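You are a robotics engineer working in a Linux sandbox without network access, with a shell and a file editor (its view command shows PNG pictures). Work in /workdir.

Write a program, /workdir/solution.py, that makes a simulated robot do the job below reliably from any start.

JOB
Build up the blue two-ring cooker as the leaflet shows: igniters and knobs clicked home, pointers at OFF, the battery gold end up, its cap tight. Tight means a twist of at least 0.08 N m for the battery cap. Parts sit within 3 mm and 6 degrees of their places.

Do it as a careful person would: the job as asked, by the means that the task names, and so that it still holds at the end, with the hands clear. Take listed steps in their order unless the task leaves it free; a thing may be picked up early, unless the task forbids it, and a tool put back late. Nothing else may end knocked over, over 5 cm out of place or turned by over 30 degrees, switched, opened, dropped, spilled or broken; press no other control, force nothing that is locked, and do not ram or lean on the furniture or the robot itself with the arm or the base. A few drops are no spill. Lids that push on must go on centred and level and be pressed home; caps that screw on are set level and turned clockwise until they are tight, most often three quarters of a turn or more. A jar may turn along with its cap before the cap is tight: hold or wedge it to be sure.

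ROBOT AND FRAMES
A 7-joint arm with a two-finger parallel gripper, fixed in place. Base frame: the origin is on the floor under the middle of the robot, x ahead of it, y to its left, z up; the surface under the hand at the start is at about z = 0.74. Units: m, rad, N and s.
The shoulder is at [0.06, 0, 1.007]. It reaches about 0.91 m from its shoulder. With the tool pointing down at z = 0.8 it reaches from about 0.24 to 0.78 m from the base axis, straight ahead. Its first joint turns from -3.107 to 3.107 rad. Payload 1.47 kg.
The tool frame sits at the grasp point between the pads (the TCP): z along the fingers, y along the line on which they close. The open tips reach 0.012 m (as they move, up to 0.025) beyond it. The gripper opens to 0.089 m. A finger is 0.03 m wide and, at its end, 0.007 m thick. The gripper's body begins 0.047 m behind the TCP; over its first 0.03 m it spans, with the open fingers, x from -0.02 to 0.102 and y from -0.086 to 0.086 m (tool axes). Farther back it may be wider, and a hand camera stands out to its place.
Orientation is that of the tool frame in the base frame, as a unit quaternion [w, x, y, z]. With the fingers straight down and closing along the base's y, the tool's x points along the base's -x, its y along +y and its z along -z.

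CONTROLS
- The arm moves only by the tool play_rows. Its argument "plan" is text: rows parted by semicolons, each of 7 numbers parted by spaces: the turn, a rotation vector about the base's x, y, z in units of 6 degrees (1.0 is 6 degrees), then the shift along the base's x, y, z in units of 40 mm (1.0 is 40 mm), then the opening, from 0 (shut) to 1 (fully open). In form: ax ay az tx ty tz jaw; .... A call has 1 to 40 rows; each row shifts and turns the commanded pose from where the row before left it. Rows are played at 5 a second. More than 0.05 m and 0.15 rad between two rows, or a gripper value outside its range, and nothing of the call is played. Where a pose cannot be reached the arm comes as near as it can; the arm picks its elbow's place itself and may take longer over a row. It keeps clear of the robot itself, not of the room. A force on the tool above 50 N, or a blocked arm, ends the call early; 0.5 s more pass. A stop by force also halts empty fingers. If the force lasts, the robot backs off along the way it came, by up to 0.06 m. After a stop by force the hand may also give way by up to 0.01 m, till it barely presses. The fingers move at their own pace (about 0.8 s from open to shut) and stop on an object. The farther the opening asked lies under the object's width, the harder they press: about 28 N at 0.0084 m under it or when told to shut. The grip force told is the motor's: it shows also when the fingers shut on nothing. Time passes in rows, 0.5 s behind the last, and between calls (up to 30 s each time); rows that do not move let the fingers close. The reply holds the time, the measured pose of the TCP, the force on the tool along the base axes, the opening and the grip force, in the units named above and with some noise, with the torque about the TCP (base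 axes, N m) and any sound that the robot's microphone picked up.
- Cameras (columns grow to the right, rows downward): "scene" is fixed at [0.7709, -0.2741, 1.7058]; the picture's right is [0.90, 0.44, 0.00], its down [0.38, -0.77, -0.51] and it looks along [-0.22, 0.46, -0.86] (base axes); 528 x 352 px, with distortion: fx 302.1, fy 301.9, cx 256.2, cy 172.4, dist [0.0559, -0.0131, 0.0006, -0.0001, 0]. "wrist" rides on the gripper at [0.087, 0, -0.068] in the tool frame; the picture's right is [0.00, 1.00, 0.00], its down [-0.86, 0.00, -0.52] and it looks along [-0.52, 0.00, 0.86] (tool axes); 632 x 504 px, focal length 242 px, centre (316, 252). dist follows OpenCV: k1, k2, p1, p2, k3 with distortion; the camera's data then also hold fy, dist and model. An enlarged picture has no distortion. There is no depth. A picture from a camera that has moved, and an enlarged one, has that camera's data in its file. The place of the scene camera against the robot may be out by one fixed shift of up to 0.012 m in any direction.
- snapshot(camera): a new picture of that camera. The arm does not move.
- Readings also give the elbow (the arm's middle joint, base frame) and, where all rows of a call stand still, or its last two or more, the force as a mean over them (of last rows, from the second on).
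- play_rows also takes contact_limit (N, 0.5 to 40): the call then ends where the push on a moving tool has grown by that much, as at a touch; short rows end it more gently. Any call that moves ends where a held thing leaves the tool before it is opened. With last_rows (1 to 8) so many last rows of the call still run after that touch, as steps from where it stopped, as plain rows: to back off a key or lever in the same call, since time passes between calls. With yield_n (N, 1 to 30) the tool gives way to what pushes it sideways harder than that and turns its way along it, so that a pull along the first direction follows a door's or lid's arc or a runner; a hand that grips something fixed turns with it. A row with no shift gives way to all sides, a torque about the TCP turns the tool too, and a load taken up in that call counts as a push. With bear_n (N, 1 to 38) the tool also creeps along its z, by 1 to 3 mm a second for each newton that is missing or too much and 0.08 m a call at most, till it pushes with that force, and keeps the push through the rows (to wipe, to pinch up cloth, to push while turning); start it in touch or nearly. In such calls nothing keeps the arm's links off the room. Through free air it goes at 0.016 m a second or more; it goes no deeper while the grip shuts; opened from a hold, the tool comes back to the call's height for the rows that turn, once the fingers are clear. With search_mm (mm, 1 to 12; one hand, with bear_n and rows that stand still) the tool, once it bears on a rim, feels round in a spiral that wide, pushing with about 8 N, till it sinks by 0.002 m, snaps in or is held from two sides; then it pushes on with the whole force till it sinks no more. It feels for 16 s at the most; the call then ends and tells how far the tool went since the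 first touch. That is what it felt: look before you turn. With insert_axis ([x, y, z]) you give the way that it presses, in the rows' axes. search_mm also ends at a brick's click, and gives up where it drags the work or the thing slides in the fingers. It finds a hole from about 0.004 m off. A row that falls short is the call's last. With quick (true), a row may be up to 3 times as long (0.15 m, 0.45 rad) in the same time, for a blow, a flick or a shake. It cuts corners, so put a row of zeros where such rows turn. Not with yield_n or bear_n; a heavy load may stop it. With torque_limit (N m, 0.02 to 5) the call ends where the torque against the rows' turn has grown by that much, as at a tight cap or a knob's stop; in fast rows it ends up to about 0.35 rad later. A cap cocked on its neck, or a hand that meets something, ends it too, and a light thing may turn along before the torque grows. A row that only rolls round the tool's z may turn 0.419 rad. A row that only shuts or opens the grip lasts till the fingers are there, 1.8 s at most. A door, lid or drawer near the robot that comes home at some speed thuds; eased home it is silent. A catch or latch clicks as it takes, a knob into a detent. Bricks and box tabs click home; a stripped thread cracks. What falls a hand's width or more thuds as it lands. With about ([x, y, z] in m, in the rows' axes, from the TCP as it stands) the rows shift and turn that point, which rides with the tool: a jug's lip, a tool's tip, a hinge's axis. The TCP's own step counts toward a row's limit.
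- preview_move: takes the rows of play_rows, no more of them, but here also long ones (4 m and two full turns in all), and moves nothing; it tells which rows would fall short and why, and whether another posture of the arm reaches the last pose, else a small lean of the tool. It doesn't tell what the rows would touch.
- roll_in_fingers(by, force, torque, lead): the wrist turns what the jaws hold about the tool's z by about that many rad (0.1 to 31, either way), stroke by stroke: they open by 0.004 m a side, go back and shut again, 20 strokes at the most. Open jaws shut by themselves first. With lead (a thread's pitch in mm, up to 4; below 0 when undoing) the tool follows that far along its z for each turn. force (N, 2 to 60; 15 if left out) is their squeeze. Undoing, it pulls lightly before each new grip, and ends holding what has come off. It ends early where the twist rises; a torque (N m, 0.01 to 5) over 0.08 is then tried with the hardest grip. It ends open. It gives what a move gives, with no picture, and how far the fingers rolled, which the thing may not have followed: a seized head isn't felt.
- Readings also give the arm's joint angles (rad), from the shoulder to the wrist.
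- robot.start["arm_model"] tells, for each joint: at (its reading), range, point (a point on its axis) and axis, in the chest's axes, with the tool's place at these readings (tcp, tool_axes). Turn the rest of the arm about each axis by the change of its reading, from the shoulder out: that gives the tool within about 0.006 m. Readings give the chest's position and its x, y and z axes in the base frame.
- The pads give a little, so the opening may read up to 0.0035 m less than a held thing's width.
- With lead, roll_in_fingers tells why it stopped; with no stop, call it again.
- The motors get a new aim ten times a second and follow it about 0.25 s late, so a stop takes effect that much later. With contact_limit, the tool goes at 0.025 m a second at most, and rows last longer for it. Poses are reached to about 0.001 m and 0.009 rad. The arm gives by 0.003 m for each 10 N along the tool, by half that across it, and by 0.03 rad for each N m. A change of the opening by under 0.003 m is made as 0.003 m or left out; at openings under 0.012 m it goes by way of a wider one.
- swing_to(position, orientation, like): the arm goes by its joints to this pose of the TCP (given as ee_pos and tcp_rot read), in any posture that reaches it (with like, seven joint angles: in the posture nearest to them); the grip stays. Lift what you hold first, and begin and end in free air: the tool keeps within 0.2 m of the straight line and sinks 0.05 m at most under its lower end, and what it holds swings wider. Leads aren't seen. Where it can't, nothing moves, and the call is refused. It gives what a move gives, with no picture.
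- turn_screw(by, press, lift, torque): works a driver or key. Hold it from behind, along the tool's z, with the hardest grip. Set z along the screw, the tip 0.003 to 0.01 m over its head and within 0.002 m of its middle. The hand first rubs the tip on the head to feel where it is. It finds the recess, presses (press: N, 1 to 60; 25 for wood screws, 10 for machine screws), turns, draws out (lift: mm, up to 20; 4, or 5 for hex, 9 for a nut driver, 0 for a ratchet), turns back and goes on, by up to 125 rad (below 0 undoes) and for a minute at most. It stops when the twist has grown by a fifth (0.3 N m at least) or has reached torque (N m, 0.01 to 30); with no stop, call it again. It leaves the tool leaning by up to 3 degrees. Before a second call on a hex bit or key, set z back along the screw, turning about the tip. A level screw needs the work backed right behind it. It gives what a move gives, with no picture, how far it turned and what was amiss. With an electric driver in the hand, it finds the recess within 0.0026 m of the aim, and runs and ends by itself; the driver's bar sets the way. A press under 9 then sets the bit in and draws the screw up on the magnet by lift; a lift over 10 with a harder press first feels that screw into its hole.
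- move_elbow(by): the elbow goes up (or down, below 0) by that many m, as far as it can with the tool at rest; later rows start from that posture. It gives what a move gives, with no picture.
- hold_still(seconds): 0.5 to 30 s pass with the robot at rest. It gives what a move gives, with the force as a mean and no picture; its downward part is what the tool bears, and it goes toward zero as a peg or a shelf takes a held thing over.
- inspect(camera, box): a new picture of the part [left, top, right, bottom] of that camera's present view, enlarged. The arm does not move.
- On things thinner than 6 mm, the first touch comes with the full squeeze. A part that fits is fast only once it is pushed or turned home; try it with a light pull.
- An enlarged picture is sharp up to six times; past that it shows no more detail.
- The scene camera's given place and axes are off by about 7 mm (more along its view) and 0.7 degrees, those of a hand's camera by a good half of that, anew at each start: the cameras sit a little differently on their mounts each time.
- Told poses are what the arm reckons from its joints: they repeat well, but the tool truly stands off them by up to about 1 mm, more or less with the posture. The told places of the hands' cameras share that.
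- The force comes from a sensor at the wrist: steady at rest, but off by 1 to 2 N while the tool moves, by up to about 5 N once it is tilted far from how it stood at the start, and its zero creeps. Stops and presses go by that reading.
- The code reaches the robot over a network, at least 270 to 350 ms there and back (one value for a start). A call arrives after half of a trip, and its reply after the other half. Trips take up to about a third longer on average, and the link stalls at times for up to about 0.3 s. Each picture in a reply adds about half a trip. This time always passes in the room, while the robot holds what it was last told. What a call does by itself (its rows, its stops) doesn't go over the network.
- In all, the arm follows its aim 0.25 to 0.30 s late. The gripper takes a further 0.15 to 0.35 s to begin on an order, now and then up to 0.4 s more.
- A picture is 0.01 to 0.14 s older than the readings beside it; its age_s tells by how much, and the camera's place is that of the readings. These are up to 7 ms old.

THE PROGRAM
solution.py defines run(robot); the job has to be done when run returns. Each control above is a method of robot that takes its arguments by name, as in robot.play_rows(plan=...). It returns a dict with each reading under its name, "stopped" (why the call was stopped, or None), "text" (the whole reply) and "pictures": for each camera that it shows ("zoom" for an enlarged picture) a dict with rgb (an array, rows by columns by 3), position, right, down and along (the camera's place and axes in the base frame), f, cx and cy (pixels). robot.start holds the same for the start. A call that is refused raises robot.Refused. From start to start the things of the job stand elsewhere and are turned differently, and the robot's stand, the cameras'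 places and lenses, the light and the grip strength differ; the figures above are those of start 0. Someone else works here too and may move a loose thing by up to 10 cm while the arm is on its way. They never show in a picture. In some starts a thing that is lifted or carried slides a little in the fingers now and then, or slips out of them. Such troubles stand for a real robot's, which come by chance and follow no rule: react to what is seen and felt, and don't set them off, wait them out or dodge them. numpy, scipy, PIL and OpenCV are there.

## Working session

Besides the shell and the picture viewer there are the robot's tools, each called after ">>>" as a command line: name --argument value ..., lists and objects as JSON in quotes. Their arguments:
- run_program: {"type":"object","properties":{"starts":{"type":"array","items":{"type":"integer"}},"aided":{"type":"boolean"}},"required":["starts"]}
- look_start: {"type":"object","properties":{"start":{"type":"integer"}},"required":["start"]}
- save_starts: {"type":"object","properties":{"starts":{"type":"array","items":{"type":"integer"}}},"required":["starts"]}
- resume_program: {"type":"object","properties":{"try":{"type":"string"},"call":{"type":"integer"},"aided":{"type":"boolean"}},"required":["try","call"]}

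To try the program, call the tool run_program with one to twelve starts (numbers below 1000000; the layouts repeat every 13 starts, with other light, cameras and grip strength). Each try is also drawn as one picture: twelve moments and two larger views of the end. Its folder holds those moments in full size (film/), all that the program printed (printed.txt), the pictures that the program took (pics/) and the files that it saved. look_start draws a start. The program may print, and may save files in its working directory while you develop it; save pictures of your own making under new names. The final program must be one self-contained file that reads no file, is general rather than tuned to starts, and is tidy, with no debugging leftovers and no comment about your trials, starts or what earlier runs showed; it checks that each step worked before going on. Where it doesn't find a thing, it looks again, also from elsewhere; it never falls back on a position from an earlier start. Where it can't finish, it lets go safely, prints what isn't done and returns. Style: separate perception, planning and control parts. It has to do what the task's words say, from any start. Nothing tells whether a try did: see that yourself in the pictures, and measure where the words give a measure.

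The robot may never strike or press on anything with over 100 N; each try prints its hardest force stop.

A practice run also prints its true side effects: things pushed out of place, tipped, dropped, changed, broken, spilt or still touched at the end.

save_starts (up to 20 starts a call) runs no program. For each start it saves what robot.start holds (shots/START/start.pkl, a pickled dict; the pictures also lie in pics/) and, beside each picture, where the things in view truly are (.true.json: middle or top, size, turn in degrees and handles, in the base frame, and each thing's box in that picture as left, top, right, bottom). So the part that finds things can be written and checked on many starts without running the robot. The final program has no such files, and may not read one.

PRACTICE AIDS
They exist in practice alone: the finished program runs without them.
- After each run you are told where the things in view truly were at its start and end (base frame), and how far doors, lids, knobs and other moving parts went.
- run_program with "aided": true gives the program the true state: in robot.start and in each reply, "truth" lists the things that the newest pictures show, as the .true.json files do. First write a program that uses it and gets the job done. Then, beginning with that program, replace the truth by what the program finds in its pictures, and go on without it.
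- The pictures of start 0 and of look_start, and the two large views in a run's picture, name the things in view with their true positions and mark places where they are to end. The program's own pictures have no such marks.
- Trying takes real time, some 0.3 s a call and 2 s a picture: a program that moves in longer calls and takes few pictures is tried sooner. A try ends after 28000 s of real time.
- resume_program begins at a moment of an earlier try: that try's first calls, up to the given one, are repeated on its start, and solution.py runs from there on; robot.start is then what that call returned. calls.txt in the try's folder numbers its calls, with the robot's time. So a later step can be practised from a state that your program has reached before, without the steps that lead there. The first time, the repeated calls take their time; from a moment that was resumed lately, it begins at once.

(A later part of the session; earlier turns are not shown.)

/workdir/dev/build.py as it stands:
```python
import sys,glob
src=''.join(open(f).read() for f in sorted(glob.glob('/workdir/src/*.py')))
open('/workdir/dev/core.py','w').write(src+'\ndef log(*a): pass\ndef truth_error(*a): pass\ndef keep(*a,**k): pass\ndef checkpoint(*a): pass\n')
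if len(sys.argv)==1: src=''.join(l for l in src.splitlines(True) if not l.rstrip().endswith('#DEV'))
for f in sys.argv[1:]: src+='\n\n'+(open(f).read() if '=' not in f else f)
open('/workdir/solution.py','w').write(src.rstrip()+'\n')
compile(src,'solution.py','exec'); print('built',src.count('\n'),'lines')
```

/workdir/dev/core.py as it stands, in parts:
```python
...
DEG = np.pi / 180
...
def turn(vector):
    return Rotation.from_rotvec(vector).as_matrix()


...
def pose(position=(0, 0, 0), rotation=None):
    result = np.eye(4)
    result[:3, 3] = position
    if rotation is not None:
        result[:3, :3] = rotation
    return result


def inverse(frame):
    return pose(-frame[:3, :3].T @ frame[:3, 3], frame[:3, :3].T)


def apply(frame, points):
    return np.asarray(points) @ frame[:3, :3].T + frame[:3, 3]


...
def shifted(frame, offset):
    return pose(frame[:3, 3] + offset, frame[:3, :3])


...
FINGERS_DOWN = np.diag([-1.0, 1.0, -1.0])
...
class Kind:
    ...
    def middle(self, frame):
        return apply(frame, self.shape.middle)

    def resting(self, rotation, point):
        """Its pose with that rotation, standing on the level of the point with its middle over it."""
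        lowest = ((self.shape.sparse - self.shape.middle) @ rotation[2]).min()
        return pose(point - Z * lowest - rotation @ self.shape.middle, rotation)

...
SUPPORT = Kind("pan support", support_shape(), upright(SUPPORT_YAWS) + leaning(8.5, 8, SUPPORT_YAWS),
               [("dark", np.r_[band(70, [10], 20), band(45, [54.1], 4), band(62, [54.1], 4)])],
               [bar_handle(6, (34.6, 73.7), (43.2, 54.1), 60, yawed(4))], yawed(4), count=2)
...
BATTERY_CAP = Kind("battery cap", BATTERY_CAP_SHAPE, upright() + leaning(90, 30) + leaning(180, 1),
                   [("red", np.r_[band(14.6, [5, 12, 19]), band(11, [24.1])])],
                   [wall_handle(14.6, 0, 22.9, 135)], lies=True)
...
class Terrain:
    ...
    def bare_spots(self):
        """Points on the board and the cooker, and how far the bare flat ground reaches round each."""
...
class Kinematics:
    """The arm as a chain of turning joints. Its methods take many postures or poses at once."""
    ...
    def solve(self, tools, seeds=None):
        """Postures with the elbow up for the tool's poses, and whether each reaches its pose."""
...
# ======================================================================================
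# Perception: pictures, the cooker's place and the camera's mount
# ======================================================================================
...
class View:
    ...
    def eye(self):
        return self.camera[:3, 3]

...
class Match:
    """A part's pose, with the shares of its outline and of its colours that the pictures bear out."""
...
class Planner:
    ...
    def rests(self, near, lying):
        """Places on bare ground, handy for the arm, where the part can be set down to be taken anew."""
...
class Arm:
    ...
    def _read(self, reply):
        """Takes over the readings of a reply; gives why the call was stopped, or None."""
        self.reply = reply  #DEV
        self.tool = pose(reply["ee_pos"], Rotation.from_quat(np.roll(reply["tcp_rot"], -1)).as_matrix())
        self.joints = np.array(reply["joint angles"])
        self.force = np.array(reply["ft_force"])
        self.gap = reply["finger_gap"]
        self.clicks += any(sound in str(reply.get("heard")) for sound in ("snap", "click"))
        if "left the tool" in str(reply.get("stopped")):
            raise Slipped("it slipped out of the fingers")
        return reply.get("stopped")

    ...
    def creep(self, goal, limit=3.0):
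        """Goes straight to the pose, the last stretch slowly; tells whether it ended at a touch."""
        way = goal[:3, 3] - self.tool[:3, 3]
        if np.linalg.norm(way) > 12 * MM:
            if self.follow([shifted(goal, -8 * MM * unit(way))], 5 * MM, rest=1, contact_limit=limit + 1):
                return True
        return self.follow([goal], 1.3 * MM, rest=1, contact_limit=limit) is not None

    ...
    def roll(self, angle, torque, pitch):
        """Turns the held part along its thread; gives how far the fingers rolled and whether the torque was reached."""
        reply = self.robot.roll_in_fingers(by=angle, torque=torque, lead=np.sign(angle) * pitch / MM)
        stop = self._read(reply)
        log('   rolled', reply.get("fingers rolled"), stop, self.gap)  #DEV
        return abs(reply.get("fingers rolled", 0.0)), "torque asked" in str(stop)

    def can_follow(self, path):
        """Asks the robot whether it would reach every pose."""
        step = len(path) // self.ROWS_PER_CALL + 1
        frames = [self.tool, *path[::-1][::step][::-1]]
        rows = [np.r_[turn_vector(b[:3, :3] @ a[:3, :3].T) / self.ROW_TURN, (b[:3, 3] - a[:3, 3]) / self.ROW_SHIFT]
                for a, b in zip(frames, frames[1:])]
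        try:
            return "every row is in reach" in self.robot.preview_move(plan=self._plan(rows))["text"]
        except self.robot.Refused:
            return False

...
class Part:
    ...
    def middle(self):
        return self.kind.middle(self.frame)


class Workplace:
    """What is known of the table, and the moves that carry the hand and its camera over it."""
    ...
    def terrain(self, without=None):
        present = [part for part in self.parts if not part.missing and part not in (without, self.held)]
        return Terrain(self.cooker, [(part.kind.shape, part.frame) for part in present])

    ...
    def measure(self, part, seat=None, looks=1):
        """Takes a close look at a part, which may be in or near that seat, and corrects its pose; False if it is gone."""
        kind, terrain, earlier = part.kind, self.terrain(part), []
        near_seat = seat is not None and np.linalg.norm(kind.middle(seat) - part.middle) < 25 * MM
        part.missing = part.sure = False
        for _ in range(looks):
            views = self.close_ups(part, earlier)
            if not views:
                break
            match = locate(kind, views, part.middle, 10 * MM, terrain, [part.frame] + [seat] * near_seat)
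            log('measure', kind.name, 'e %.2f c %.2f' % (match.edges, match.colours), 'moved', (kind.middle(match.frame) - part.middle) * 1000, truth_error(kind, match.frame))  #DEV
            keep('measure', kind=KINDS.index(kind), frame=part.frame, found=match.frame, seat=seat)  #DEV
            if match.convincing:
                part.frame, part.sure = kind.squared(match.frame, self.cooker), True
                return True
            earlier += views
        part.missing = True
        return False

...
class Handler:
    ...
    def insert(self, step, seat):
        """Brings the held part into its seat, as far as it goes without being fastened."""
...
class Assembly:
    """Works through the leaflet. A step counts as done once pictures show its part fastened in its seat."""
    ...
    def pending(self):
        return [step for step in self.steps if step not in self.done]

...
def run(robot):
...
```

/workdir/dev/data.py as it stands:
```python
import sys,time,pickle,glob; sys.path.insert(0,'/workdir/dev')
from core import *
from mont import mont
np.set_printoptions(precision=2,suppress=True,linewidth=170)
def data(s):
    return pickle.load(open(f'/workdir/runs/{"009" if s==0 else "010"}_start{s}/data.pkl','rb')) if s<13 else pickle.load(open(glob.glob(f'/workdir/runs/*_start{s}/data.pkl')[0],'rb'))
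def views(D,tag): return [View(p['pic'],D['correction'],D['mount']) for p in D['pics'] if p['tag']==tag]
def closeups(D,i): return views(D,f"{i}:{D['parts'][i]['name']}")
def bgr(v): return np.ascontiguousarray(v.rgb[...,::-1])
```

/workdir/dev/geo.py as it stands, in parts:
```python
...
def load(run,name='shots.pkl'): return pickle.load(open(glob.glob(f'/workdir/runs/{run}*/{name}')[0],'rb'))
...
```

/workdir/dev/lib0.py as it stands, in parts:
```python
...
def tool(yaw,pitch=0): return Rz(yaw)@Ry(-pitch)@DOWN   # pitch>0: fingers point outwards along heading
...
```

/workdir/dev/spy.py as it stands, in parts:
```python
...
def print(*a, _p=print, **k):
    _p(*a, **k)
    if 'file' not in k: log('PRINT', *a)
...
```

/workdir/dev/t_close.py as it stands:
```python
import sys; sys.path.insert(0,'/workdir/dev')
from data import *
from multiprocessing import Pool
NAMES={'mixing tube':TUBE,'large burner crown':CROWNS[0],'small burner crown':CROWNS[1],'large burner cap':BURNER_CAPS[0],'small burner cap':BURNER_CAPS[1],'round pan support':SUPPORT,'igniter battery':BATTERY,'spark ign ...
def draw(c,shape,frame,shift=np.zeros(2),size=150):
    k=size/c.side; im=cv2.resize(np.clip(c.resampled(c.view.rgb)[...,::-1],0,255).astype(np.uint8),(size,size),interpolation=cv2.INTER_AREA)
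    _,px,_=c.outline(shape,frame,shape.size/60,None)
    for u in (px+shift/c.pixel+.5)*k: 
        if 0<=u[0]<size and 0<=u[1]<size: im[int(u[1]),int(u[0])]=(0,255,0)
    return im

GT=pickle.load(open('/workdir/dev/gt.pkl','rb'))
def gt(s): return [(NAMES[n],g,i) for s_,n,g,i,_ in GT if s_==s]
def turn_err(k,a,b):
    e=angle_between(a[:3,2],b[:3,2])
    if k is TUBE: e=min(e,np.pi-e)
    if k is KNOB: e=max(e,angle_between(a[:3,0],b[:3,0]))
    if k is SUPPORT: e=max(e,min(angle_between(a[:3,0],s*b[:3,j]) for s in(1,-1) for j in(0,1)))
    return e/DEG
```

>>> run_program --starts '[0,2,7,8,10,12]' --aided true

```text
start 0: the program ran to its end; ended at 182 s after 75 calls; force stops 0; side effects: none; picture: runs/014_start0/film.png
truly, at the start (base frame, m): large burner crown middle [0.201, 0.455, 0.761], turned 47.0 degrees; large burner cap middle [0.292, 0.391, 0.759], turned -45.0 degrees; round pan support middle [0.386, 0.598, 0.777], turned -90.0 degrees; mixing tube middle [0.841, -0.112, 0.748], turned -134.0 degrees; small burner crown middle [0.707, -0.126, 0.761], turned 22.0 degrees; small burner cap middle [0.702, -0.019, 0.759], turned -45.0 degrees; round pan support middle [0.808, 0.059, 0.779], turned -45.0 degrees; igniter battery middle [0.378, 0.206, 0.777], turned -119.0 degrees; spark igniter middle [0.315, 0.333, 0.756], turned 117.0 degrees; control knob middle [0.271, 0.247, 0.759], turned 100.0 degrees; spark igniter middle [0.609, -0.073, 0.756], turned 20.0 degrees; control knob middle [0.516, 0.002, 0.759], turned -151.0 degrees; battery cap middle [0.474, 0.069, 0.766], turned -90.0 degrees; two-ring cooker body middle [0.556, 0.245, 0.786], turned -45.0 degrees; birch plywood board middle [0.534, 0.223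, 0.753], turned -45.0 degrees
truly, at the end (base frame, m): mixing tube middle [0.127, 0.44, 0.751], turned 173.0 degrees; large burner crown middle [0.201, 0.455, 0.761], turned 47.0 degrees; large burner cap middle [0.292, 0.391, 0.759], turned -45.0 degrees; round pan support middle [0.386, 0.598, 0.777], turned -90.0 degrees; mixing tube middle [0.841, -0.112, 0.748], turned -134.0 degrees; small burner crown middle [0.707, -0.126, 0.761], turned 22.0 degrees; small burner cap middle [0.702, -0.019, 0.759], turned -45.0 degrees; round pan support middle [0.808, 0.059, 0.779], turned -45.0 degrees; igniter battery middle [0.378, 0.206, 0.777], turned -119.0 degrees; spark igniter middle [0.315, 0.333, 0.756], turned 117.0 degrees; control knob middle [0.271, 0.247, 0.759], turned 100.0 degrees; spark igniter middle [0.609, -0.073, 0.756], turned 20.0 degrees; control knob middle [0.516, 0.002, 0.759], turned -151.0 degrees; battery cap middle [0.474, 0.069, 0.766], turned -90.0 degrees
                                                                ~~~~~~~^~~~~~~~~~~
TypeError: can't multiply sequence by non-int of type 'numpy.bool'

start 2: the program ran to its end; ended at 164 s after 73 calls; force stops 0; side effects: none; picture: runs/014_start2/film.png
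truly, at the start (base frame, m): mixing tube middle [0.211, 0.443, 0.763], turned -145.0 degrees; large burner crown middle [0.15, 0.534, 0.757], turned 10.0 degrees; large burner cap middle [0.292, 0.462, 0.759], turned -45.0 degrees; round pan support middle [0.387, 0.63, 0.779], turned -90.0 degrees; mixing tube middle [0.725, -0.081, 0.763], turned 124.0 degrees; small burner crown middle [0.744, 0.055, 0.761], turned -18.0 degrees; small burner cap middle [0.679, 0.013, 0.759], turned 78.0 degrees; round pan support middle [0.844, 0.124, 0.779], turned -137.0 degrees; igniter battery middle [0.429, 0.231, 0.777], turned 47.0 degrees; spark igniter middle [0.267, 0.318, 0.744], turned -102.0 degrees; control knob middle [0.33, 0.286, 0.763], turned -153.0 degrees; spark igniter middle [0.571, 0.013, 0.744], turned -78.0 degrees; control knob middle [0.513, 0.074, 0.758], turned -30.0 degrees; battery cap middle [0.462, 0.189, 0.766], turned 56.0 degrees
truly, at the end (base frame, m): mixing tube middle [0.211, 0.443, 0.763], turned -145.0 degrees; large burner crown middle [0.15, 0.534, 0.757], turned 10.0 degrees; large burner cap middle [0.292, 0.462, 0.759], turned -45.0 degrees; round pan support middle [0.387, 0.63, 0.779], turned -90.0 degrees; mixing tube middle [0.725, -0.081, 0.763], turned 124.0 degrees; small burner crown middle [0.744, 0.055, 0.761], turned -18.0 degrees; small burner cap middle [0.679, 0.013, 0.759], turned 78.0 degrees; round pan support middle [0.844, 0.124, 0.779], turned -137.0 degrees; igniter battery middle [0.429, 0.231, 0.777], turned 47.0 degrees; spark igniter middle [0.267, 0.318, 0.744], turned -102.0 degrees; control knob middle [0.33, 0.286, 0.763], turned -153.0 degrees; spark igniter middle [0.571, 0.013, 0.744],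 turned -78.0 degrees; control knob middle [0.513, 0.074, 0.758], turned -30.0 degrees; battery cap middle [0.462, 0.189, 0.766], turned 56.0 degrees; two-ring cooker body middle [0.556, 0.315, 0.786], turned -45.0 degrees; birch plywood board middle [0.534, 0.293, 0.753], turned -45.0 degrees
                                                                ~~~~~~~^~~~~~~~~~~
TypeError: can't multiply sequence by non-int of type 'numpy.bool'

start 7: the program ran to its end; ended at 161 s after 73 calls; force stops 0; side effects: none; picture: runs/014_start7/film.png
truly, at the start (base frame, m): mixing tube middle [0.397, 0.443, 0.763], turned 134.0 degrees; large burner crown middle [0.236, 0.375, 0.761], turned 34.0 degrees; large burner cap middle [0.363, 0.391, 0.759], turned -45.0 degrees; round pan support middle [0.316, 0.557, 0.778], turned -1.0 degrees; mixing tube middle [0.557, 0.106, 0.763], turned -135.0 degrees; small burner crown middle [0.818, -0.165, 0.761], turned -145.0 degrees; small burner cap middle [0.752, 0.02, 0.759], turned 93.0 degrees; round pan support middle [0.942, -0.018, 0.779], turned 113.0 degrees; igniter battery middle [0.425, 0.217, 0.777], turned 40.0 degrees; spark igniter middle [0.335, 0.325, 0.756], turned 79.0 degrees; control knob middle [0.388, 0.317, 0.763], turned 127.0 degrees; spark igniter middle [0.621, -0.046, 0.744], turned 51.0 degrees; control knob middle [0.588, 0.016, 0.763], turned 105.0 degrees; battery cap middle [0.534, 0.071, 0.766], turned 31.0 degrees
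truly, at the end (base frame, m): mixing tube middle [0.397, 0.443, 0.763], turned 134.0 degrees; large burner crown middle [0.236, 0.375, 0.761], turned 34.0 degrees; large burner cap middle [0.363, 0.391, 0.759], turned -45.0 degrees; round pan support middle [0.316, 0.557, 0.778], turned -1.0 degrees; mixing tube middle [0.557, 0.106, 0.763], turned -135.0 degrees; small burner crown middle [0.818, -0.165, 0.761], turned -145.0 degrees; small burner cap middle [0.752, 0.02, 0.759], turned 93.0 degrees; round pan support middle [0.942, -0.018, 0.779], turned 113.0 degrees; igniter battery middle [0.425, 0.217, 0.777], turned 40.0 degrees; spark igniter middle [0.335, 0.325, 0.756], turned 79.0 degrees; control knob middle [0.388, 0.317, 0.763], turned 127.0 degrees; spark igniter middle [0.621, -0.046, 0.744], turned 51.0 degrees; control knob middle [0.588, 0.016, 0.763], turned 105.0 degrees; battery cap middle [0.534, 0.071, 0.766], turned 31.0 degrees; two-ring cooker body middle [0.626, 0.245, 0.786], turned -45.0 degrees; birch plywood board middle [0.605, 0.223, 0.753], turned -45.0 degrees
                                                                ~~~~~~~^~~~~~~~~~~
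TypeError: can't multiply sequence by non-int of type 'numpy.bool'

start 8: the program ran to its end; ended at 162 s after 73 calls; force stops 0; side effects: none; picture: runs/014_start8/film.png
truly, at the start (base frame, m): mixing tube middle [0.258, 0.17, 0.748], turned -45.0 degrees; large burner crown middle [0.088, 0.445, 0.761], turned -79.0 degrees; large burner cap middle [0.221, 0.391, 0.759], turned -45.0 degrees; round pan support middle [0.264, 0.548, 0.779], turned 137.0 degrees; mixing tube middle [0.62, 0.098, 0.763], turned 155.0 degrees; small burner crown middle [0.615, -0.134, 0.761], turned -29.0 degrees; small burner cap middle [0.617, 0.011, 0.759], turned 58.0 degrees; round pan support middle [0.804, -0.016, 0.779], turned -58.0 degrees; igniter battery middle [0.343, 0.146, 0.777], turned -49.0 degrees; spark igniter middle [0.168, 0.242, 0.745], turned -121.0 degrees; control knob middle [0.244, 0.235, 0.763], turned -27.0 degrees; spark igniter middle [0.556, -0.007, 0.756], turned 84.0 degrees; control knob middle [0.474, -0.029, 0.758], turned 68.0 degrees; battery cap middle [0.445, 0.031, 0.766], turned 131.0 degrees
truly, at the end (base frame, m): mixing tube middle [0.258, 0.17, 0.748], turned -45.0 degrees; large burner crown middle [0.088, 0.445, 0.761], turned -79.0 degrees; large burner cap middle [0.221, 0.391, 0.759], turned -45.0 degrees; round pan support middle [0.264, 0.548, 0.779], turned 137.0 degrees; small burner cap middle [0.617, 0.011, 0.759], turned 58.0 degrees; round pan support middle [0.804, -0.016, 0.779], turned -58.0 degrees; igniter battery middle [0.343, 0.146, 0.777], turned -49.0 degrees; spark igniter middle [0.168, 0.242, 0.745], turned -121.0 degrees; control knob middle [0.244, 0.235, 0.763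], turned -27.0 degrees; control knob middle [0.474, -0.029, 0.758], turned 68.0 degrees; battery cap middle [0.445, 0.031, 0.766], turned 131.0 degrees; two-ring cooker body middle [0.485, 0.245, 0.786], turned -45.0 degrees; birch plywood board middle [0.463, 0.223, 0.753], turned -45.0 degrees
                                                                ~~~~~~~^~~~~~~~~~~
TypeError: can't multiply sequence by non-int of type 'numpy.bool'

start 10: the program ran to its end; ended at 188 s after 76 calls; force stops 0; side effects: none; picture: runs/014_start10/film.png
truly, at the start (base frame, m): mixing tube middle [0.263, 0.205, 0.751], turned -129.0 degrees; large burner crown middle [0.334, 0.215, 0.761], turned 111.0 degrees; large burner cap middle [0.383, 0.083, 0.759], turned 102.0 degrees; round pan support middle [0.521, 0.138, 0.779], turned 86.0 degrees; mixing tube middle [0.286, -0.393, 0.763], turned 139.0 degrees; small burner crown middle [0.488, -0.611, 0.755], turned -74.0 degrees; small burner cap middle [0.342, -0.502, 0.759], turned -91.0 degrees; round pan support middle [0.51, -0.451, 0.779], turned 65.0 degrees; igniter battery middle [0.318, -0.081, 0.777], turned -81.0 degrees; spark igniter middle [0.28, 0.022, 0.756], turned 78.0 degrees; control knob middle [0.3, -0.025, 0.763], turned -115.0 degrees; spark igniter middle [0.253, -0.454, 0.745], turned 11.0 degrees; control knob middle [0.261, -0.307, 0.757], turned 91.0 degrees; battery cap middle [0.283, -0.211, 0.766], turned 103.0 degrees; two-ring cooker body middle [0.466, -0.17, 0.786], turned -90.0 degrees; birch plywood board middle [0.435, -0.17, 0.753], turned -90.0 degrees
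truly, at the end (base frame, m): mixing tube middle [0.263, 0.205, 0.751], turned -129.0 degrees; large burner crown middle [0.334, 0.215, 0.761], turned 111.0 degrees; large burner cap middle [0.383, 0.083, 0.759], turned 102.0 degrees; round pan support middle [0.521, 0.138, 0.779], turned 86.0 degrees; mixing tube middle [0.286, -0.393, 0.763], turned 139.0 degrees; small burner crown middle [0.488, -0.611, 0.755], turned -74.0 degrees; small burner cap middle [0.342, -0.502, 0.759], turned -91.0 degrees; round pan support middle [0.51, -0.451, 0.779], turned 65.0 degrees; igniter battery middle [0.318, -0.081, 0.777], turned -81.0 degrees; spark igniter middle [0.28, 0.022, 0.756], turned 78.0 degrees; control knob middle [0.3, -0.025, 0.763], turned -115.0 degrees; spark igniter middle [0.253, -0.454, 0.745], turned 11.0 degrees; control knob middle [0.261, -0.307, 0.757], turned 91.0 degrees; battery cap middle [0.283, -0.211, 0.766], turned 103.0 degrees; two-ring cooker body middle [0.466, -0.17, 0.786], turned -90.0 degrees; birch plywood board middle [0.435, -0.17, 0.753], turned -90.0 degrees
                                                                ~~~~~~~^~~~~~~~~~~
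TypeError: can't multiply sequence by non-int of type 'numpy.bool'

start 12: the program ran to its end; ended at 166 s after 73 calls; force stops 0; side effects: none; picture: runs/014_start12/film.png
truly, at the start (base frame, m): mixing tube middle [0.387, 0.362, 0.763], turned 24.0 degrees; large burner crown middle [0.246, 0.383, 0.761], turned -71.0 degrees; large burner cap middle [0.327, 0.426, 0.759], turned -45.0 degrees; round pan support middle [0.4, 0.585, 0.779], turned 62.0 degrees; mixing tube middle [0.598, 0.056, 0.763], turned 142.0 degrees; small burner crown middle [0.81, -0.076, 0.761], turned 45.0 degrees; small burner cap middle [0.736, -0.033, 0.759], turned -33.0 degrees; round pan support middle [0.899, 0.1, 0.779], turned -95.0 degrees; igniter battery middle [0.395, 0.218, 0.777], turned 179.0 degrees; spark igniter middle [0.307, 0.342, 0.756], turned -21.0 degrees; control knob middle [0.338, 0.284, 0.763], turned 30.0 degrees; spark igniter middle [0.632, -0.06, 0.744], turned -56.0 degrees; control knob middle [0.585, 0.002, 0.758], turned 70.0 degrees; battery cap middle [0.537, 0.099, 0.766], turned 12.0 degrees; two-ring cooker body middle [0.591, 0.28, 0.786], turned -45.0 degrees; birch plywood board middle [0.569, 0.258, 0.753], turned -45.0 degrees
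truly, at the end (base frame, m): mixing tube middle [0.387, 0.362, 0.763], turned 24.0 degrees; large burner crown middle [0.246, 0.383, 0.761], turned -71.0 degrees; large burner cap middle [0.327, 0.426, 0.759], turned -45.0 degrees; round pan support middle [0.4, 0.585, 0.779], turned 62.0 degrees; mixing tube middle [0.598, 0.056, 0.763], turned 142.0 degrees; small burner crown middle [0.81, -0.076, 0.761], turned 45.0 degrees; small burner cap middle [0.736, -0.033, 0.759], turned -33.0 degrees; round pan support middle [0.899, 0.1, 0.779], turned -95.0 degrees; igniter battery middle [0.395, 0.218, 0.777], turned 179.0 degrees; spark igniter middle [0.307, 0.342, 0.756], turned -21.0 degrees; control knob middle [0.338, 0.284, 0.763], turned 30.0 degrees; spark igniter middle [0.632, -0.06, 0.744], turned -56.0 degrees; control knob middle [0.585, 0.002, 0.758], turned 70.0 degrees; battery cap middle [0.537, 0.099, 0.766], turned 12.0 degrees; two-ring cooker body middle [0.591, 0.28, 0.786], turned -45.0 degrees; birch plywood board middle [0.569, 0.258, 0.753], turned -45.0 degrees
                                                                ~~~~~~~^~~~~~~~~~~
TypeError: can't multiply sequence by non-int of type 'numpy.bool'
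```

```bash
cd /workdir; python3 - <<'EOF'
s=open('src/50_workplace.py').read()
s=s.replace("[part.frame] + [seat] * near_seat)","[part.frame, seat] if near_seat else [part.frame])")
open('src/50_workplace.py','w').write(s)
EOF
cat > dev/mock.py <<'EOF'
"""Control-flow test: a kinematic fake robot; perception results are replaced by the fake's truth."""
import sys; sys.path.insert(0,'/workdir/dev')
import core; from t_close import *
S=int(sys.argv[1]); rng=np.random.default_rng(int(sys.argv[2]) if len(sys.argv)>2 else 0); P=float(sys.argv[3]) if len(sys.argv)>3 else 0
D=data(S); start=pickle.load(open(f'/workdir/shots/{S}/start.pkl','rb')); TRUE=[[k,g.copy()] for k,g,_ in gt(S)]
class Fake:
    Refused=type('Refused',(Exception,),{})
    def __init__(s):
        s.start=start; s.K=Kinematics(start); s.tool=pose(start['ee_pos'],FINGERS_DOWN); s.q=np.array(start['joint angles']); s.gap=.0888; s.held=None; s.n=0; s.fz=0
    def reply(s,stopped=None,**k):
        s.n+=1; s.q=s.K.solve(s.tool[None],s.q)[0][0]
        return dict(k,stopped=stopped,text='every row is in reach',clock=s.n,ee_pos=s.tool[:3,3].copy(),tcp_rot=np.roll(Rotation.from_matrix(s.tool[:3,:3]).as_quat(),1),ft_force=[0,0,s.fz],finger_gap=s.gap,**{'joint angles':s.q})
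    def play_rows(s,plan,**o):
        rows=np.array([r.split() for r in plan.split(';')],float); assert len(rows)<=40 and np.linalg.norm(rows[:,3:6],axis=1).max()*.04<=.05 and np.linalg.norm(rows[:,:3],axis=1).max()*6*DEG<=.15
        for r in rows:
            s.tool=pose(s.tool[:3,3]+r[3:6]*.04,turn(r[:3]*6*DEG)@s.tool[:3,:3]); s.q=s.K.solve(s.tool[None],s.q)[0][0]
        want=rows[-1,6]*.0888
        if s.held and want>0: s.held=None
        if want==0 and s.gap>0 and not s.held and not rows[:,:6].any():
            t=min(TRUE,key=lambda t:np.linalg.norm(apply(t[1],t[0].shape.sparse)-apply(s.tool,Z*.018),axis=1).min()); s.held=(t,inverse(s.tool)@t[1]); s.gap=JOB.hand.width-.0005
        if s.held: s.held[0][1]=s.tool@s.held[1]
        else: s.gap=want
        if s.held and len(rows)>8 and not o and rng.random()<P:
            t=s.held[0]; s.held=None; s.gap=0; pts,rad=JOB.site.terrain().bare_spots(); ok=rad>t[0].shape.size/2+.005 if t[0] is not SUPPORT else rad>.075
            t[1]=t[0].resting(t[0].rests[-1] if t[0].lies and t[0] is not BATTERY_CAP else np.eye(3),pts[ok][np.linalg.norm(pts[ok]-s.tool[:3,3],axis=1).argmin()]); return s.reply('the held thing left the tool')
        if s.gap==0 and o.get('contact_limit')==2.0: s.tool=shifted(s.tool,Z*.007); s.touch=1; return s.reply('touch')
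        if s.gap==0 and not o and getattr(s,'touch',0): s.touch=0; return s.reply(heard='snap')
        if s.held and o.get('contact_limit')==4.0 and rng.random()<P*3: s.tool=shifted(s.tool,Z*.012); return s.reply('touch')
        if s.held and 'bear_n' in o and rng.random()<.7: s.tool=shifted(s.tool,-Z*.011); s.held[0][1]=s.tool@s.held[1]
        return s.reply()
    def preview_move(s,plan): return s.reply()
    def swing_to(s,position,orientation,like):
        s.tool=pose(position,Rotation.from_quat(np.roll(orientation,-1)).as_matrix()); s.q=np.array(like); return s.reply()
    def roll_in_fingers(s,by,torque,lead):
        if by<0: return s.reply()
        s.held=None; s.gap=.044; return s.reply('torque asked',**{'fingers rolled':6. if rng.random()>P*4 else 1.})
    def inspect(s,camera,box):
        c=s.tool@D['mount']; return {'pictures':{'zoom':dict(rgb=np.zeros((504,632,3),np.uint8),f=600,cx=316,cy=252,position=c[:3,3],right=c[:3,0],down=c[:3,1],along=c[:3,2])}}
def near(kind,p,lim=.015):
    t=min((t for t in TRUE if t[0] is kind),key=lambda t:np.linalg.norm(kind.middle(t[1])-p))
    return Match(t[1],.7,.7) if np.linalg.norm(kind.middle(t[1])-p)<lim else Match(pose(p),.2,0)
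core.locate=lambda kind,views,p,reach,terrain,hints=():near(kind,p)
core.best_match=lambda kind,frames,*a,**k:near(kind,kind.middle(frames[0]))
core.refine=lambda shape,frame,*a,**k:(frame,0)
core.find_parts=lambda kind,count,views,terrain,*a:[Match(t[1],.7,.7) for t in TRUE if t[0] is kind and all(np.linalg.norm(f[:3,3]-t[1][:3,3])>.004 for _,f in terrain.things)]
def cal(s,v): s.cooker=D['cooker']
Workplace.find_cooker=lambda s:None; Workplace.calibrate=cal
A0=Assembly.__init__
def init(s,site):
    global JOB; JOB=s; A0(s,site)
Assembly.__init__=init
t0=time.time(); F=Fake(); core.run(F); print(S,'calls',F.n,'rounds',list(JOB.rounds.values()),'%.0fs'%(time.time()-t0))
EOF
python3 dev/build.py dev/spy.py; export OMP_NUM_THREADS=1 OPENBLAS_NUM_THREADS=1; cd dev; (timeout 500 python3 mock.py 0 2>&1 | tail -12 > /tmp/m0 &  timeout 500 python3 mock.py 5 1 0.12 2>&1 | tail -22 > /tmp/m1; wait); cat /tmp/m0 /tmp/m1; grep -h calibrated ../runs/014*/log.txt
```

```text
built 2135 lines
Stopped: the knob was not found. Not done: right knob.
0 calls 518 rounds [4, 4, 2, 3, 2, 2, 2, 2, 2, 2, 2, 2, 3, 1] 57s
battery cap: it slipped out of the fingers
battery cap: it does not sit in the fingers as it should
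battery cap: it does not sit in the fingers as it should
battery: no way to take it was found
battery: no way to take it was found
battery: no way to take it was found
battery: no way to take it was found
battery: no way to take it was found
battery: no way to take it was found
battery: no way to take it was found
battery: no way to take it was found
battery: no way to take it was found
battery: no way to take it was found
battery: no way to take it was found
battery: no way to take it was found
Stopped: the battery could not be fitted. Not done: battery, battery cap, left knob, right knob.
5 calls 559 rounds [3, 3, 2, 2, 2, 2, 4, 4, 4, 4, 17, 4, 0, 0] 125s
[37] calibrated 30 0.21 [-1.5  0.9 -8.3] [489.1 178.7 804.3]
[37] calibrated 32 0.22 [-1.  -0.   2.4] [ 371.6 -170.2  804.2]
[35] calibrated 32 0.21 [-0.5 -2.5  2.7] [524.9 213.4 804.6]
[35] calibrated 29 0.15 [ 0.3 -1.7  5.5] [489.7 249.6 804.8]
[35] calibrated 31 0.13 [ 0.2  2.6 -2.9] [559.8 179.  804.9]
[35] calibrated 29 0.16 [3.8 0.  0.8] [418.8 177.2 804.8]
```

```bash
cd /workdir/dev; python3 - <<'EOF'
s=open('mock.py').read()
s=s.replace("t=min(TRUE,key=lambda t:np.linalg.norm(apply(t[1],t[0].shape.sparse)","t=min([t for t in TRUE if t[0] is JOB.pending[0].kind],key=lambda t:np.linalg.norm(apply(t[1],t[0].shape.sparse)")
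s=s.replace("t0=time.time(); F=","if len(sys.argv)>4: core.log=print\nt0=time.time(); F=")
open('mock.py','w').write(s)
EOF
export OMP_NUM_THREADS=1 OPENBLAS_NUM_THREADS=1; (timeout 500 python3 mock.py 0 0 0 v 2>&1 | tail -22 | cut -c1-150 > /tmp/m0 &  timeout 500 python3 mock.py 5 1 0.12 2>&1 | tail -22 > /tmp/m1; wait); cat /tmp/m0 /tmp/m1; python3 -c "
from t_close import *
print([k.name for k,g,i in gt(0)])"
```

```text
misfit 0.0 -1.5 0.0 [ 0.  -0.  -1.5]
measure knob e 0.70 c 0.70 moved [0. 0. 0.] None
move seat cost 3.5 w 12 tilt 28
hover e 0.70 shift [0. 0. 0.] None
at grasp [-0.  0. -0.] [0 0 0]
gripped gap 11.5 of 12.0 [0 0 0]
hold e 0.70 shift [ 0. -0.  0.] turn [-0.  0.  0.] None
fixture [0. 0. 0.]
lowered [ 0.  -0.  -1.5] lift 0.0 [0 0 0]
measure knob e 0.70 c 0.70 moved [-0. -0.  0.] None
misfit 0.0 -1.5 0.0 [ 0.  -0.  -1.5]
press touch True [0. 0. 0.] [0 0 0]
   pushed [0 0 0] 2.5
pressed [ 0.   0.  -2.5] [0 0 0] 1
measure knob e 0.70 c 0.70 moved [0. 0. 0.] None
misfit 0.0 -1.5 0.0 [ 0.  -0.  -1.5]
search knob [] 
search knob [] 
search knob [] 
search knob [] 
Stopped: the knob was not found. Not done: right knob.
0 calls 518 rounds [4, 4, 2, 3, 2, 2, 2, 2, 2, 2, 2, 2, 3, 1] 53s
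battery cap: it slipped out of the fingers
The cooker is built up.
5 calls 533 rounds [3, 3, 2, 2, 2, 2, 3, 3, 3, 3, 3, 4, 3, 3] 50s
['mixing tube', 'small crown', 'pan support', 'small burner cap', 'igniter', 'battery cap', 'battery', 'knob', 'igniter', 'large burner cap', 'pan support', 'large crown', 'mixing tube']
```

```bash
cd /workdir; python3 dev/build.py dev/spy.py
```

```text
built 2135 lines
```

>>> run_program --starts '[0,2,7,8,10]' --aided true

```text
start 0: the program ran to its end; ended at 1331 s after 668 calls; force stops 0; side effects: none; picture: runs/015_start0/film.png
truly, at the start (base frame, m): large burner crown middle [0.201, 0.455, 0.761], turned 47.0 degrees; large burner cap middle [0.292, 0.391, 0.759], turned -45.0 degrees; round pan support middle [0.386, 0.598, 0.777], turned -90.0 degrees; mixing tube middle [0.841, -0.112, 0.748], turned -134.0 degrees; small burner crown middle [0.707, -0.126, 0.761], turned 22.0 degrees; small burner cap middle [0.702, -0.019, 0.759], turned -45.0 degrees; round pan support middle [0.808, 0.059, 0.779], turned -45.0 degrees; igniter battery middle [0.378, 0.206, 0.777], turned -119.0 degrees; spark igniter middle [0.315, 0.333, 0.756], turned 117.0 degrees; control knob middle [0.271, 0.247, 0.759], turned 100.0 degrees; spark igniter middle [0.609, -0.073, 0.756], turned 20.0 degrees; control knob middle [0.516, 0.002, 0.759], turned -151.0 degrees; battery cap middle [0.474, 0.069, 0.766], turned -90.0 degrees; two-ring cooker body middle [0.556, 0.245, 0.786], turned -45.0 degrees; birch plywood board middle [0.534, 0.223, 0.753], turned -45.0 degrees
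truly, at the end (base frame, m): mixing tube middle [0.515, 0.324, 0.82], turned -155.0 degrees; large burner crown middle [0.516, 0.324, 0.824], turned 48.0 degrees; large burner cap middle [0.292, 0.391, 0.759], turned -45.0 degrees; round pan support middle [0.386, 0.598, 0.777], turned -90.0 degrees; mixing tube middle [0.634, 0.205, 0.82], turned 90.0 degrees; small burner crown middle [0.707, -0.126, 0.761], turned 22.0 degrees; small burner cap middle [0.702, -0.019, 0.759], turned -45.0 degrees; round pan support middle [0.808, 0.059, 0.779], turned -45.0 degrees; igniter battery middle [0.378, 0.206, 0.777], turned -119.0 degrees; spark igniter middle [0.542, 0.297, 0.822], turned -34.0 degrees; control knob middle [0.271, 0.247, 0.759], turned 97.0 degrees; spark igniter middle [0.613, 0.226, 0.822], turned 147.0 degrees; control knob middle [0.516, 0.002, 0.759], turned -152.0 degrees; battery cap middle [0.474, 0.069, 0.766], turned -90.0 degrees; two-ring cooker body middle [0.556, 0.245, 0.786], turned -45.0 degrees; birch plywood board middle [0.534, 0.223, 0.753], turned -45.0 degrees
^^^^^
  File "solution.py", line 1752, in find
    raise Stuck(f"the {part.kind.name} was not found")
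<run_path>.Stuck: the large crown was not found

start 2: the program ran to its end; ended at 1085 s after 565 calls; force stops 0; side effects: none; picture: runs/015_start2/film.png
truly, at the start (base frame, m): mixing tube middle [0.211, 0.443, 0.763], turned -145.0 degrees; large burner crown middle [0.15, 0.534, 0.757], turned 10.0 degrees; large burner cap middle [0.292, 0.462, 0.759], turned -45.0 degrees; round pan support middle [0.387, 0.63, 0.779], turned -90.0 degrees; mixing tube middle [0.725, -0.081, 0.763], turned 124.0 degrees; small burner crown middle [0.744, 0.055, 0.761], turned -18.0 degrees; small burner cap middle [0.679, 0.013, 0.759], turned 78.0 degrees; round pan support middle [0.844, 0.124, 0.779], turned -137.0 degrees; igniter battery middle [0.429, 0.231, 0.777], turned 47.0 degrees; spark igniter middle [0.267, 0.318, 0.744], turned -102.0 degrees; control knob middle [0.33, 0.286, 0.763], turned -153.0 degrees; spark igniter middle [0.571, 0.013, 0.744], turned -78.0 degrees; control knob middle [0.513, 0.074, 0.758], turned -30.0 degrees; battery cap middle [0.462, 0.189, 0.766], turned 56.0 degrees
truly, at the end (base frame, m): mixing tube middle [0.516, 0.394, 0.82], turned -130.0 degrees; large burner crown middle [0.515, 0.393, 0.824], turned -172.0 degrees; large burner cap middle [0.292, 0.462, 0.759], turned -45.0 degrees; round pan support middle [0.387, 0.63, 0.779], turned -90.0 degrees; mixing tube middle [0.634, 0.276, 0.82], turned -145.0 degrees; small burner crown middle [0.744, 0.055, 0.761], turned -18.0 degrees; small burner cap middle [0.679, 0.013, 0.759], turned 78.0 degrees; round pan support middle [0.844, 0.125, 0.779], turned -137.0 degrees; igniter battery middle [0.429, 0.231, 0.777], turned 47.0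 degrees; spark igniter middle [0.613, 0.297, 0.822], turned -124.0 degrees; control knob middle [0.33, 0.286, 0.763], turned -153.0 degrees; spark igniter middle [0.542, 0.367, 0.822], turned 14.0 degrees; control knob middle [0.513, 0.074, 0.758], turned -30.0 degrees; battery cap middle [0.462, 0.189, 0.766], turned 56.0 degrees; two-ring cooker body middle [0.556, 0.315, 0.786], turned -45.0 degrees; birch plywood board middle [0.534, 0.294, 0.753], turned -45.0 degrees
^^^^^
  File "solution.py", line 1752, in find
    raise Stuck(f"the {part.kind.name} was not found")
<run_path>.Stuck: the large crown was not found

start 7: the program ran to its end; ended at 574 s after 311 calls; force stops 0; side effects: none; picture: runs/015_start7/film.png
truly, at the start (base frame, m): mixing tube middle [0.397, 0.443, 0.763], turned 134.0 degrees; large burner crown middle [0.236, 0.375, 0.761], turned 34.0 degrees; large burner cap middle [0.363, 0.391, 0.759], turned -45.0 degrees; round pan support middle [0.316, 0.557, 0.778], turned -1.0 degrees; mixing tube middle [0.557, 0.106, 0.763], turned -135.0 degrees; small burner crown middle [0.818, -0.165, 0.761], turned -145.0 degrees; small burner cap middle [0.752, 0.02, 0.759], turned 93.0 degrees; round pan support middle [0.942, -0.018, 0.779], turned 113.0 degrees; igniter battery middle [0.425, 0.217, 0.777], turned 40.0 degrees; spark igniter middle [0.335, 0.325, 0.756], turned 79.0 degrees; control knob middle [0.388, 0.317, 0.763], turned 127.0 degrees; spark igniter middle [0.621, -0.046, 0.744], turned 51.0 degrees; control knob middle [0.588, 0.016, 0.763], turned 105.0 degrees; battery cap middle [0.534, 0.071, 0.766], turned 31.0 degrees
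truly, at the end (base frame, m): mixing tube middle [0.397, 0.443, 0.763], turned 134.0 degrees; large burner crown middle [0.236, 0.375, 0.761], turned 34.0 degrees; large burner cap middle [0.363, 0.391, 0.759], turned -45.0 degrees; round pan support middle [0.316, 0.557, 0.778], turned -1.0 degrees; mixing tube middle [0.557, 0.106, 0.763], turned -135.0 degrees; small burner crown middle [0.818, -0.165, 0.761], turned -145.0 degrees; small burner cap middle [0.752, 0.02, 0.759], turned 93.0 degrees; round pan support middle [0.942, -0.018, 0.779], turned 113.0 degrees; igniter battery middle [0.425, 0.217, 0.777], turned 40.0 degrees; spark igniter middle [0.464, 0.275, 0.808], turned -150.0 degrees; control knob middle [0.388, 0.317, 0.763], turned 127.0 degrees; spark igniter middle [0.621, -0.046, 0.744], turned 51.0 degrees; control knob middle [0.588, 0.016, 0.763], turned 105.0 degrees; battery cap middle [0.534, 0.071, 0.766], turned 31.0 degrees; two-ring cooker body middle [0.626, 0.245, 0.786], turned -45.0 degrees; birch plywood board middle [0.605, 0.223, 0.753], turned -45.0 degrees
^^^^^^^^^
  File "solution.py", line 1752, in find
    raise Stuck(f"the {part.kind.name} was not found")
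<run_path>.Stuck: the igniter was not found

start 8: the program ran to its end; ended at 791 s after 408 calls; force stops 0; side effects: none; picture: runs/015_start8/film.png
truly, at the start (base frame, m): mixing tube middle [0.258, 0.17, 0.748], turned -45.0 degrees; large burner crown middle [0.088, 0.445, 0.761], turned -79.0 degrees; large burner cap middle [0.221, 0.391, 0.759], turned -45.0 degrees; round pan support middle [0.264, 0.548, 0.779], turned 137.0 degrees; mixing tube middle [0.62, 0.098, 0.763], turned 155.0 degrees; small burner crown middle [0.615, -0.134, 0.761], turned -29.0 degrees; small burner cap middle [0.617, 0.011, 0.759], turned 58.0 degrees; round pan support middle [0.804, -0.016, 0.779], turned -58.0 degrees; igniter battery middle [0.343, 0.146, 0.777], turned -49.0 degrees; spark igniter middle [0.168, 0.242, 0.745], turned -121.0 degrees; control knob middle [0.244, 0.235, 0.763], turned -27.0 degrees; spark igniter middle [0.556, -0.007, 0.756], turned 84.0 degrees; control knob middle [0.474, -0.029, 0.758], turned 68.0 degrees; battery cap middle [0.445, 0.031, 0.766], turned 131.0 degrees
truly, at the end (base frame, m): mixing tube middle [0.258, 0.17, 0.748], turned -45.0 degrees; large burner crown middle [0.088, 0.445, 0.761], turned -79.0 degrees; large burner cap middle [0.221, 0.391, 0.759], turned -45.0 degrees; round pan support middle [0.264, 0.548, 0.779], turned 137.0 degrees; small burner crown middle [0.615, -0.134, 0.761], turned -29.0 degrees; small burner cap middle [0.617, 0.011, 0.759], turned 58.0 degrees; round pan support middle [0.804, -0.016, 0.779], turned -58.0 degrees; igniter battery middle [0.343, 0.146, 0.777], turned -49.0 degrees; spark igniter middle [0.471, 0.297, 0.822], turned 18.0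 degrees; control knob middle [0.244, 0.235, 0.763], turned -27.0 degrees; spark igniter middle [0.518, 0.086, 0.808], turned 0.0 degrees; control knob middle [0.474, -0.029, 0.758], turned 67.0 degrees; battery cap middle [0.445, 0.031, 0.766], turned 131.0 degrees; pepper pot middle [0.926, -0.283, 0.773], turned -45.0 degrees; salt pot middle [0.983, -0.339, 0.773], turned -45.0 degrees
^^^^^^^^^
  File "solution.py", line 1752, in find
    raise Stuck(f"the {part.kind.name} was not found")
<run_path>.Stuck: the igniter was not found

start 10: the program ran to its end; ended at 862 s after 408 calls; force stops 0; side effects: none; picture: runs/015_start10/film.png
truly, at the start (base frame, m): mixing tube middle [0.263, 0.205, 0.751], turned -129.0 degrees; large burner crown middle [0.334, 0.215, 0.761], turned 111.0 degrees; large burner cap middle [0.383, 0.083, 0.759], turned 102.0 degrees; round pan support middle [0.521, 0.138, 0.779], turned 86.0 degrees; mixing tube middle [0.286, -0.393, 0.763], turned 139.0 degrees; small burner crown middle [0.488, -0.611, 0.755], turned -74.0 degrees; small burner cap middle [0.342, -0.502, 0.759], turned -91.0 degrees; round pan support middle [0.51, -0.451, 0.779], turned 65.0 degrees; igniter battery middle [0.318, -0.081, 0.777], turned -81.0 degrees; spark igniter middle [0.28, 0.022, 0.756], turned 78.0 degrees; control knob middle [0.3, -0.025, 0.763], turned -115.0 degrees; spark igniter middle [0.253, -0.454, 0.745], turned 11.0 degrees; control knob middle [0.261, -0.307, 0.757], turned 91.0 degrees; battery cap middle [0.283, -0.211, 0.766], turned 103.0 degrees; two-ring cooker body middle [0.466, -0.17, 0.786], turned -90.0 degrees; birch plywood board middle [0.435, -0.17, 0.753], turned -90.0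 degrees
truly, at the end (base frame, m): mixing tube middle [0.263, 0.205, 0.751], turned -129.0 degrees; large burner crown middle [0.334, 0.215, 0.761], turned 111.0 degrees; large burner cap middle [0.383, 0.083, 0.759], turned 102.0 degrees; round pan support middle [0.521, 0.138, 0.779], turned 86.0 degrees; mixing tube middle [0.286, -0.393, 0.763], turned 139.0 degrees; small burner crown middle [0.488, -0.611, 0.755], turned -74.0 degrees; small burner cap middle [0.342, -0.502, 0.759], turned -91.0 degrees; round pan support middle [0.51, -0.451, 0.779], turned 65.0 degrees; igniter battery middle [0.318, -0.081, 0.777], turned -81.0 degrees; spark igniter middle [0.493, -0.123, 0.822], turned -153.0 degrees; control knob middle [0.3, -0.025, 0.763], turned -115.0 degrees; spark igniter middle [0.376, -0.304, 0.808], turned 150.0 degrees; control knob middle [0.261, -0.307, 0.757], turned 90.0 degrees; battery cap middle [0.283, -0.211, 0.766], turned 103.0 degrees; two-ring cooker body middle [0.466, -0.17, 0.786], turned -90.0 degrees; birch plywood board middle [0.435, -0.17, 0.753], turned -90.0 degrees
^^^^^^^^^
  File "solution.py", line 1752, in find
    raise Stuck(f"the {part.kind.name} was not found")
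<run_path>.Stuck: the igniter was not found
```

```bash
cd /workdir; grep -v "swing\|^  \|^Trace" runs/015_start7/log.txt | cut -c1-190 | head -50; echo; grep -A22 "large crown clock" runs/015_start2/log.txt | grep -v swing | cut -c1-200
```

```text
[35] calibrated 30 0.11 [ 0.4  2.8 -2.8] [559.8 179.1 804.7]
[65] ===== 0 left igniter clock 113.9
[71] measure igniter e 0.54 c 0.70 moved [ 0.5  0.1 -0.4] <est-true [-0.3  0.9  0.7] tilt 90/90>
[71] move rest cost 4.5 w 9 tilt 0
[75] hover e 0.54 shift [ 0.   0.2 -0. ] <est-true [-0.3  1.1  0.6] tilt 90/90>
[78] at grasp [ 0.1 -0.6 -0.6] [0.2 0.4 0.1]
[79] gripped gap 8.7 of 9.1 [ 0.2  0.5 -0.1]
[84] hold e 0.57 shift [-0.4 -0.2  0. ] turn [ 0.  -0.4 -0.2] <est-true [ 0.1 -0.1  0.3] tilt 90/90>
[88] set down [ 0.4  0.1 -0.5] [0. 0. 0.]
[96] measure igniter e 0.59 c 0.00 moved [-4.  -0.6  0. ] <est-true [0.1 0.8 0.8] tilt 90/90>
[103] measure igniter e 0.63 c 0.00 moved [-4.  -0.2  0.4] <est-true [0.1 1.2 1.2] tilt 90/90>
[112] search igniter ['0.47/0.07', '0.27/0.60', '0.23/0.51', '0.09/0.70', '0.19/0.23'] <est-true [0.1 0.7 0.8] tilt 91/90>
[118] measure igniter e 0.14 c 0.08 moved [-10.5   9.3   7.8] <est-true [ 1.2 50.2  1.7] tilt 83/90>
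[151] search igniter ['0.33/0.89', '0.21/0.98', '0.19/0.87', '0.35/0.23', '0.21/0.64'] <est-true [112.9 163.2  10.3] tilt 86/90>
[157] measure igniter e 0.19 c 0.88 moved [  4.2  -9.7 -11.4] <est-true [114.7 151.2  -0.9] tilt 93/90>
[163] measure pan support e 0.66 c 0.99 moved [0.2 0.1 0.1] <est-true [-0.6  0.4  1. ] tilt 9/9>
[169] measure pan support e 0.70 c 0.82 moved [-0.1 -0.2 -0.3] <est-true [-0.4  0.8  1.3] tilt 0/0>
[175] measure large burner cap e 0.75 c 0.95 moved [ 0.2 -0.1 -0. ] <est-true [-0.8  0.8  0.6] tilt 0/0>
[181] measure small burner cap e 0.75 c 0.93 moved [-0.1 -0.1  0.7] <est-true [-0.5  1.5  0.9] tilt 0/0>
[191] measure large crown e 0.73 c 0.94 moved [ 0.2  0.2 -0.4] <est-true [-0.3  0.5  0.5] tilt 0/0>
[197] measure small crown e 0.70 c 0.88 moved [ 0.  -1.2  2.1] <est-true [-0.2  1.2  1. ] tilt 0/0>
[203] measure battery cap e 0.69 c 0.83 moved [ 0.  -0.3 -0.1] <est-true [-0.4  1.2  0.1] tilt 0/0>
[210] measure knob e 0.63 c 0.99 moved [0.2 0.  0.2] <est-true [-0.2  1.3  0.4] tilt 0/0>
[216] measure knob e 0.61 c 0.90 moved [-0.1 -0.1  1.3] <est-true [-0.7  1.3  0.7] tilt 0/0>
[222] measure battery e 0.77 c 0.80 moved [ 0.2 -0.7  0.7] <est-true [-0.5  0.7  0.5] tilt 0/0>
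[228] measure mixing tube e 0.79 c 0.74 moved [ 0.3 -0.3 -0. ] <est-true [-0.8  0.9  0.5] tilt 0/0>
[234] measure mixing tube e 0.77 c 0.77 moved [-0.2 -0.2 -0.3] <est-true [-0.3  1.   0.4] tilt 0/0>
[240] measure igniter e 0.53 c 1.00 moved [-0.2 -0.1  0.4] <est-true [-0.4  1.4  1. ] tilt 90/90>
[273] search igniter ['0.57/0.00', '0.25/0.96', '0.24/0.98', '0.22/1.00', '0.20/0.95'] <est-true [251.6  46.3 -56.1] tilt 85/90>
[301] PREVIEW would fall short: row 7 (row 7: the arm is stretched; short by 0.008 m and 0.035 rad; another posture of the arm reaches the last pose)
[309] search igniter ['0.23/0.77', '0.21/0.80', '0.20/0.43', '0.14/0.56', '0.19/0.26'] <est-true [127.9 147.7  -3.2] tilt 93/90>
[309] Traceback (most recent call last):
<run_path>.Stuck: the igniter was not found

[309] PRINT ^^^^^^^^^
<run_path>.Stuck: the igniter was not found

[311] cpu 74.34

[351] ===== 4 large crown clock 688.4
[357] measure large crown e 0.69 c 0.76 moved [-0.9 -1.4  6.2] <est-true [-0.1  1.1 -0. ] tilt 24/24>
[357] move seat cost 0.3 w 58 tilt 24
[361] hover e 0.64 shift [-0.1 -0.3 -0. ] <est-true [-0.2  0.8 -0. ] tilt 24/24>
[364] at grasp [-0.2 -0.1 -0.5] [0.2 0.4 0.5]
[365] gripped gap 57.5 of 58.0 [ 0.  -0.4  0.4]
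[371] hold e 0.56 shift [-0.1 -0.2  0.5] turn [ 0.1 -0.2 -0. ] <est-true [-0.2  0.4  0.7] tilt 0/0>
[371] fixture [-0.   0.1 -0. ]
[376] lowered [-0.2  0.1  3.4] lift 0.0 [ 0.  -0.5  0.8]
[377] STOP play_rows stopped in row 2: it sank and bears again, or is held from two sides; the commanded pose is now the measured one
[377]    felt stopped in row 2: it sank and bears again, or is held from two sides; the commanded pose is now the measured one [0.6 0.5 1.8] ['chest axes: [[1.0, 0.0, 0.0], [0.0, 1.0, 0.0], [0.0, 0.0,
[377] felt in [-1.1 -1.7 -0.9] [0.6 0.5 1.8]
[385] measure large crown e 0.58 c 0.01 moved [0.5 1.2 0.2] <est-true [0.2 1.5 0.1] tilt 0/0>
[391] measure large crown e 0.61 c 0.01 moved [0.5 0.8 0. ] <est-true [ 0.2  1.1 -0. ] tilt 0/0>
[400] search large crown ['0.18/0.36', '0.12/0.35', '0.17/0.00', '0.08/0.32', '0.07/0.26'] <est-true [-103.2  -52.1    8. ] tilt 45/0>
[433] search large crown ['0.09/0.76', '0.13/0.56', '0.12/0.29', '0.13/0.22', '0.02/0.46'] <est-true [-12.3 100.6  -4.1] tilt 28/0>
[439] measure pan support e 0.67 c 0.90 moved [ 0.1  0.2 -0.1] <est-true [0.1 1.1 1.1] tilt 0/0>
[445] measure pan support e 0.69 c 0.89 moved [ 0.  -0.1  0. ] <est-true [0.7 0.4 0.9] tilt 0/0>
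[451] measure large burner cap e 0.76 c 0.89 moved [-0.2  0.4  0.2] <est-true [0.  1.1 0.8] tilt 0/0>
[457] measure small burner cap e 0.77 c 0.93 moved [-0.1 -0.1 -0.5] <est-true [0.2 0.7 0.6] tilt 0/0>
[463] measure small crown e 0.66 c 0.67 moved [ 0.  -0.2 -0.4] <est-true [0.1 1.2 0.4] tilt 0/0>
[469] measure battery cap e 0.68 c 0.79 moved [-0.1 -0.2 -0.5] <est-true [ 0.   0.7 -0.5] tilt 0/0>
[475] measure knob e 0.64 c 0.98 moved [-0.1  0.2 -0.5] <est-true [-0.2  0.7 -0.2] tilt 1/0>
```

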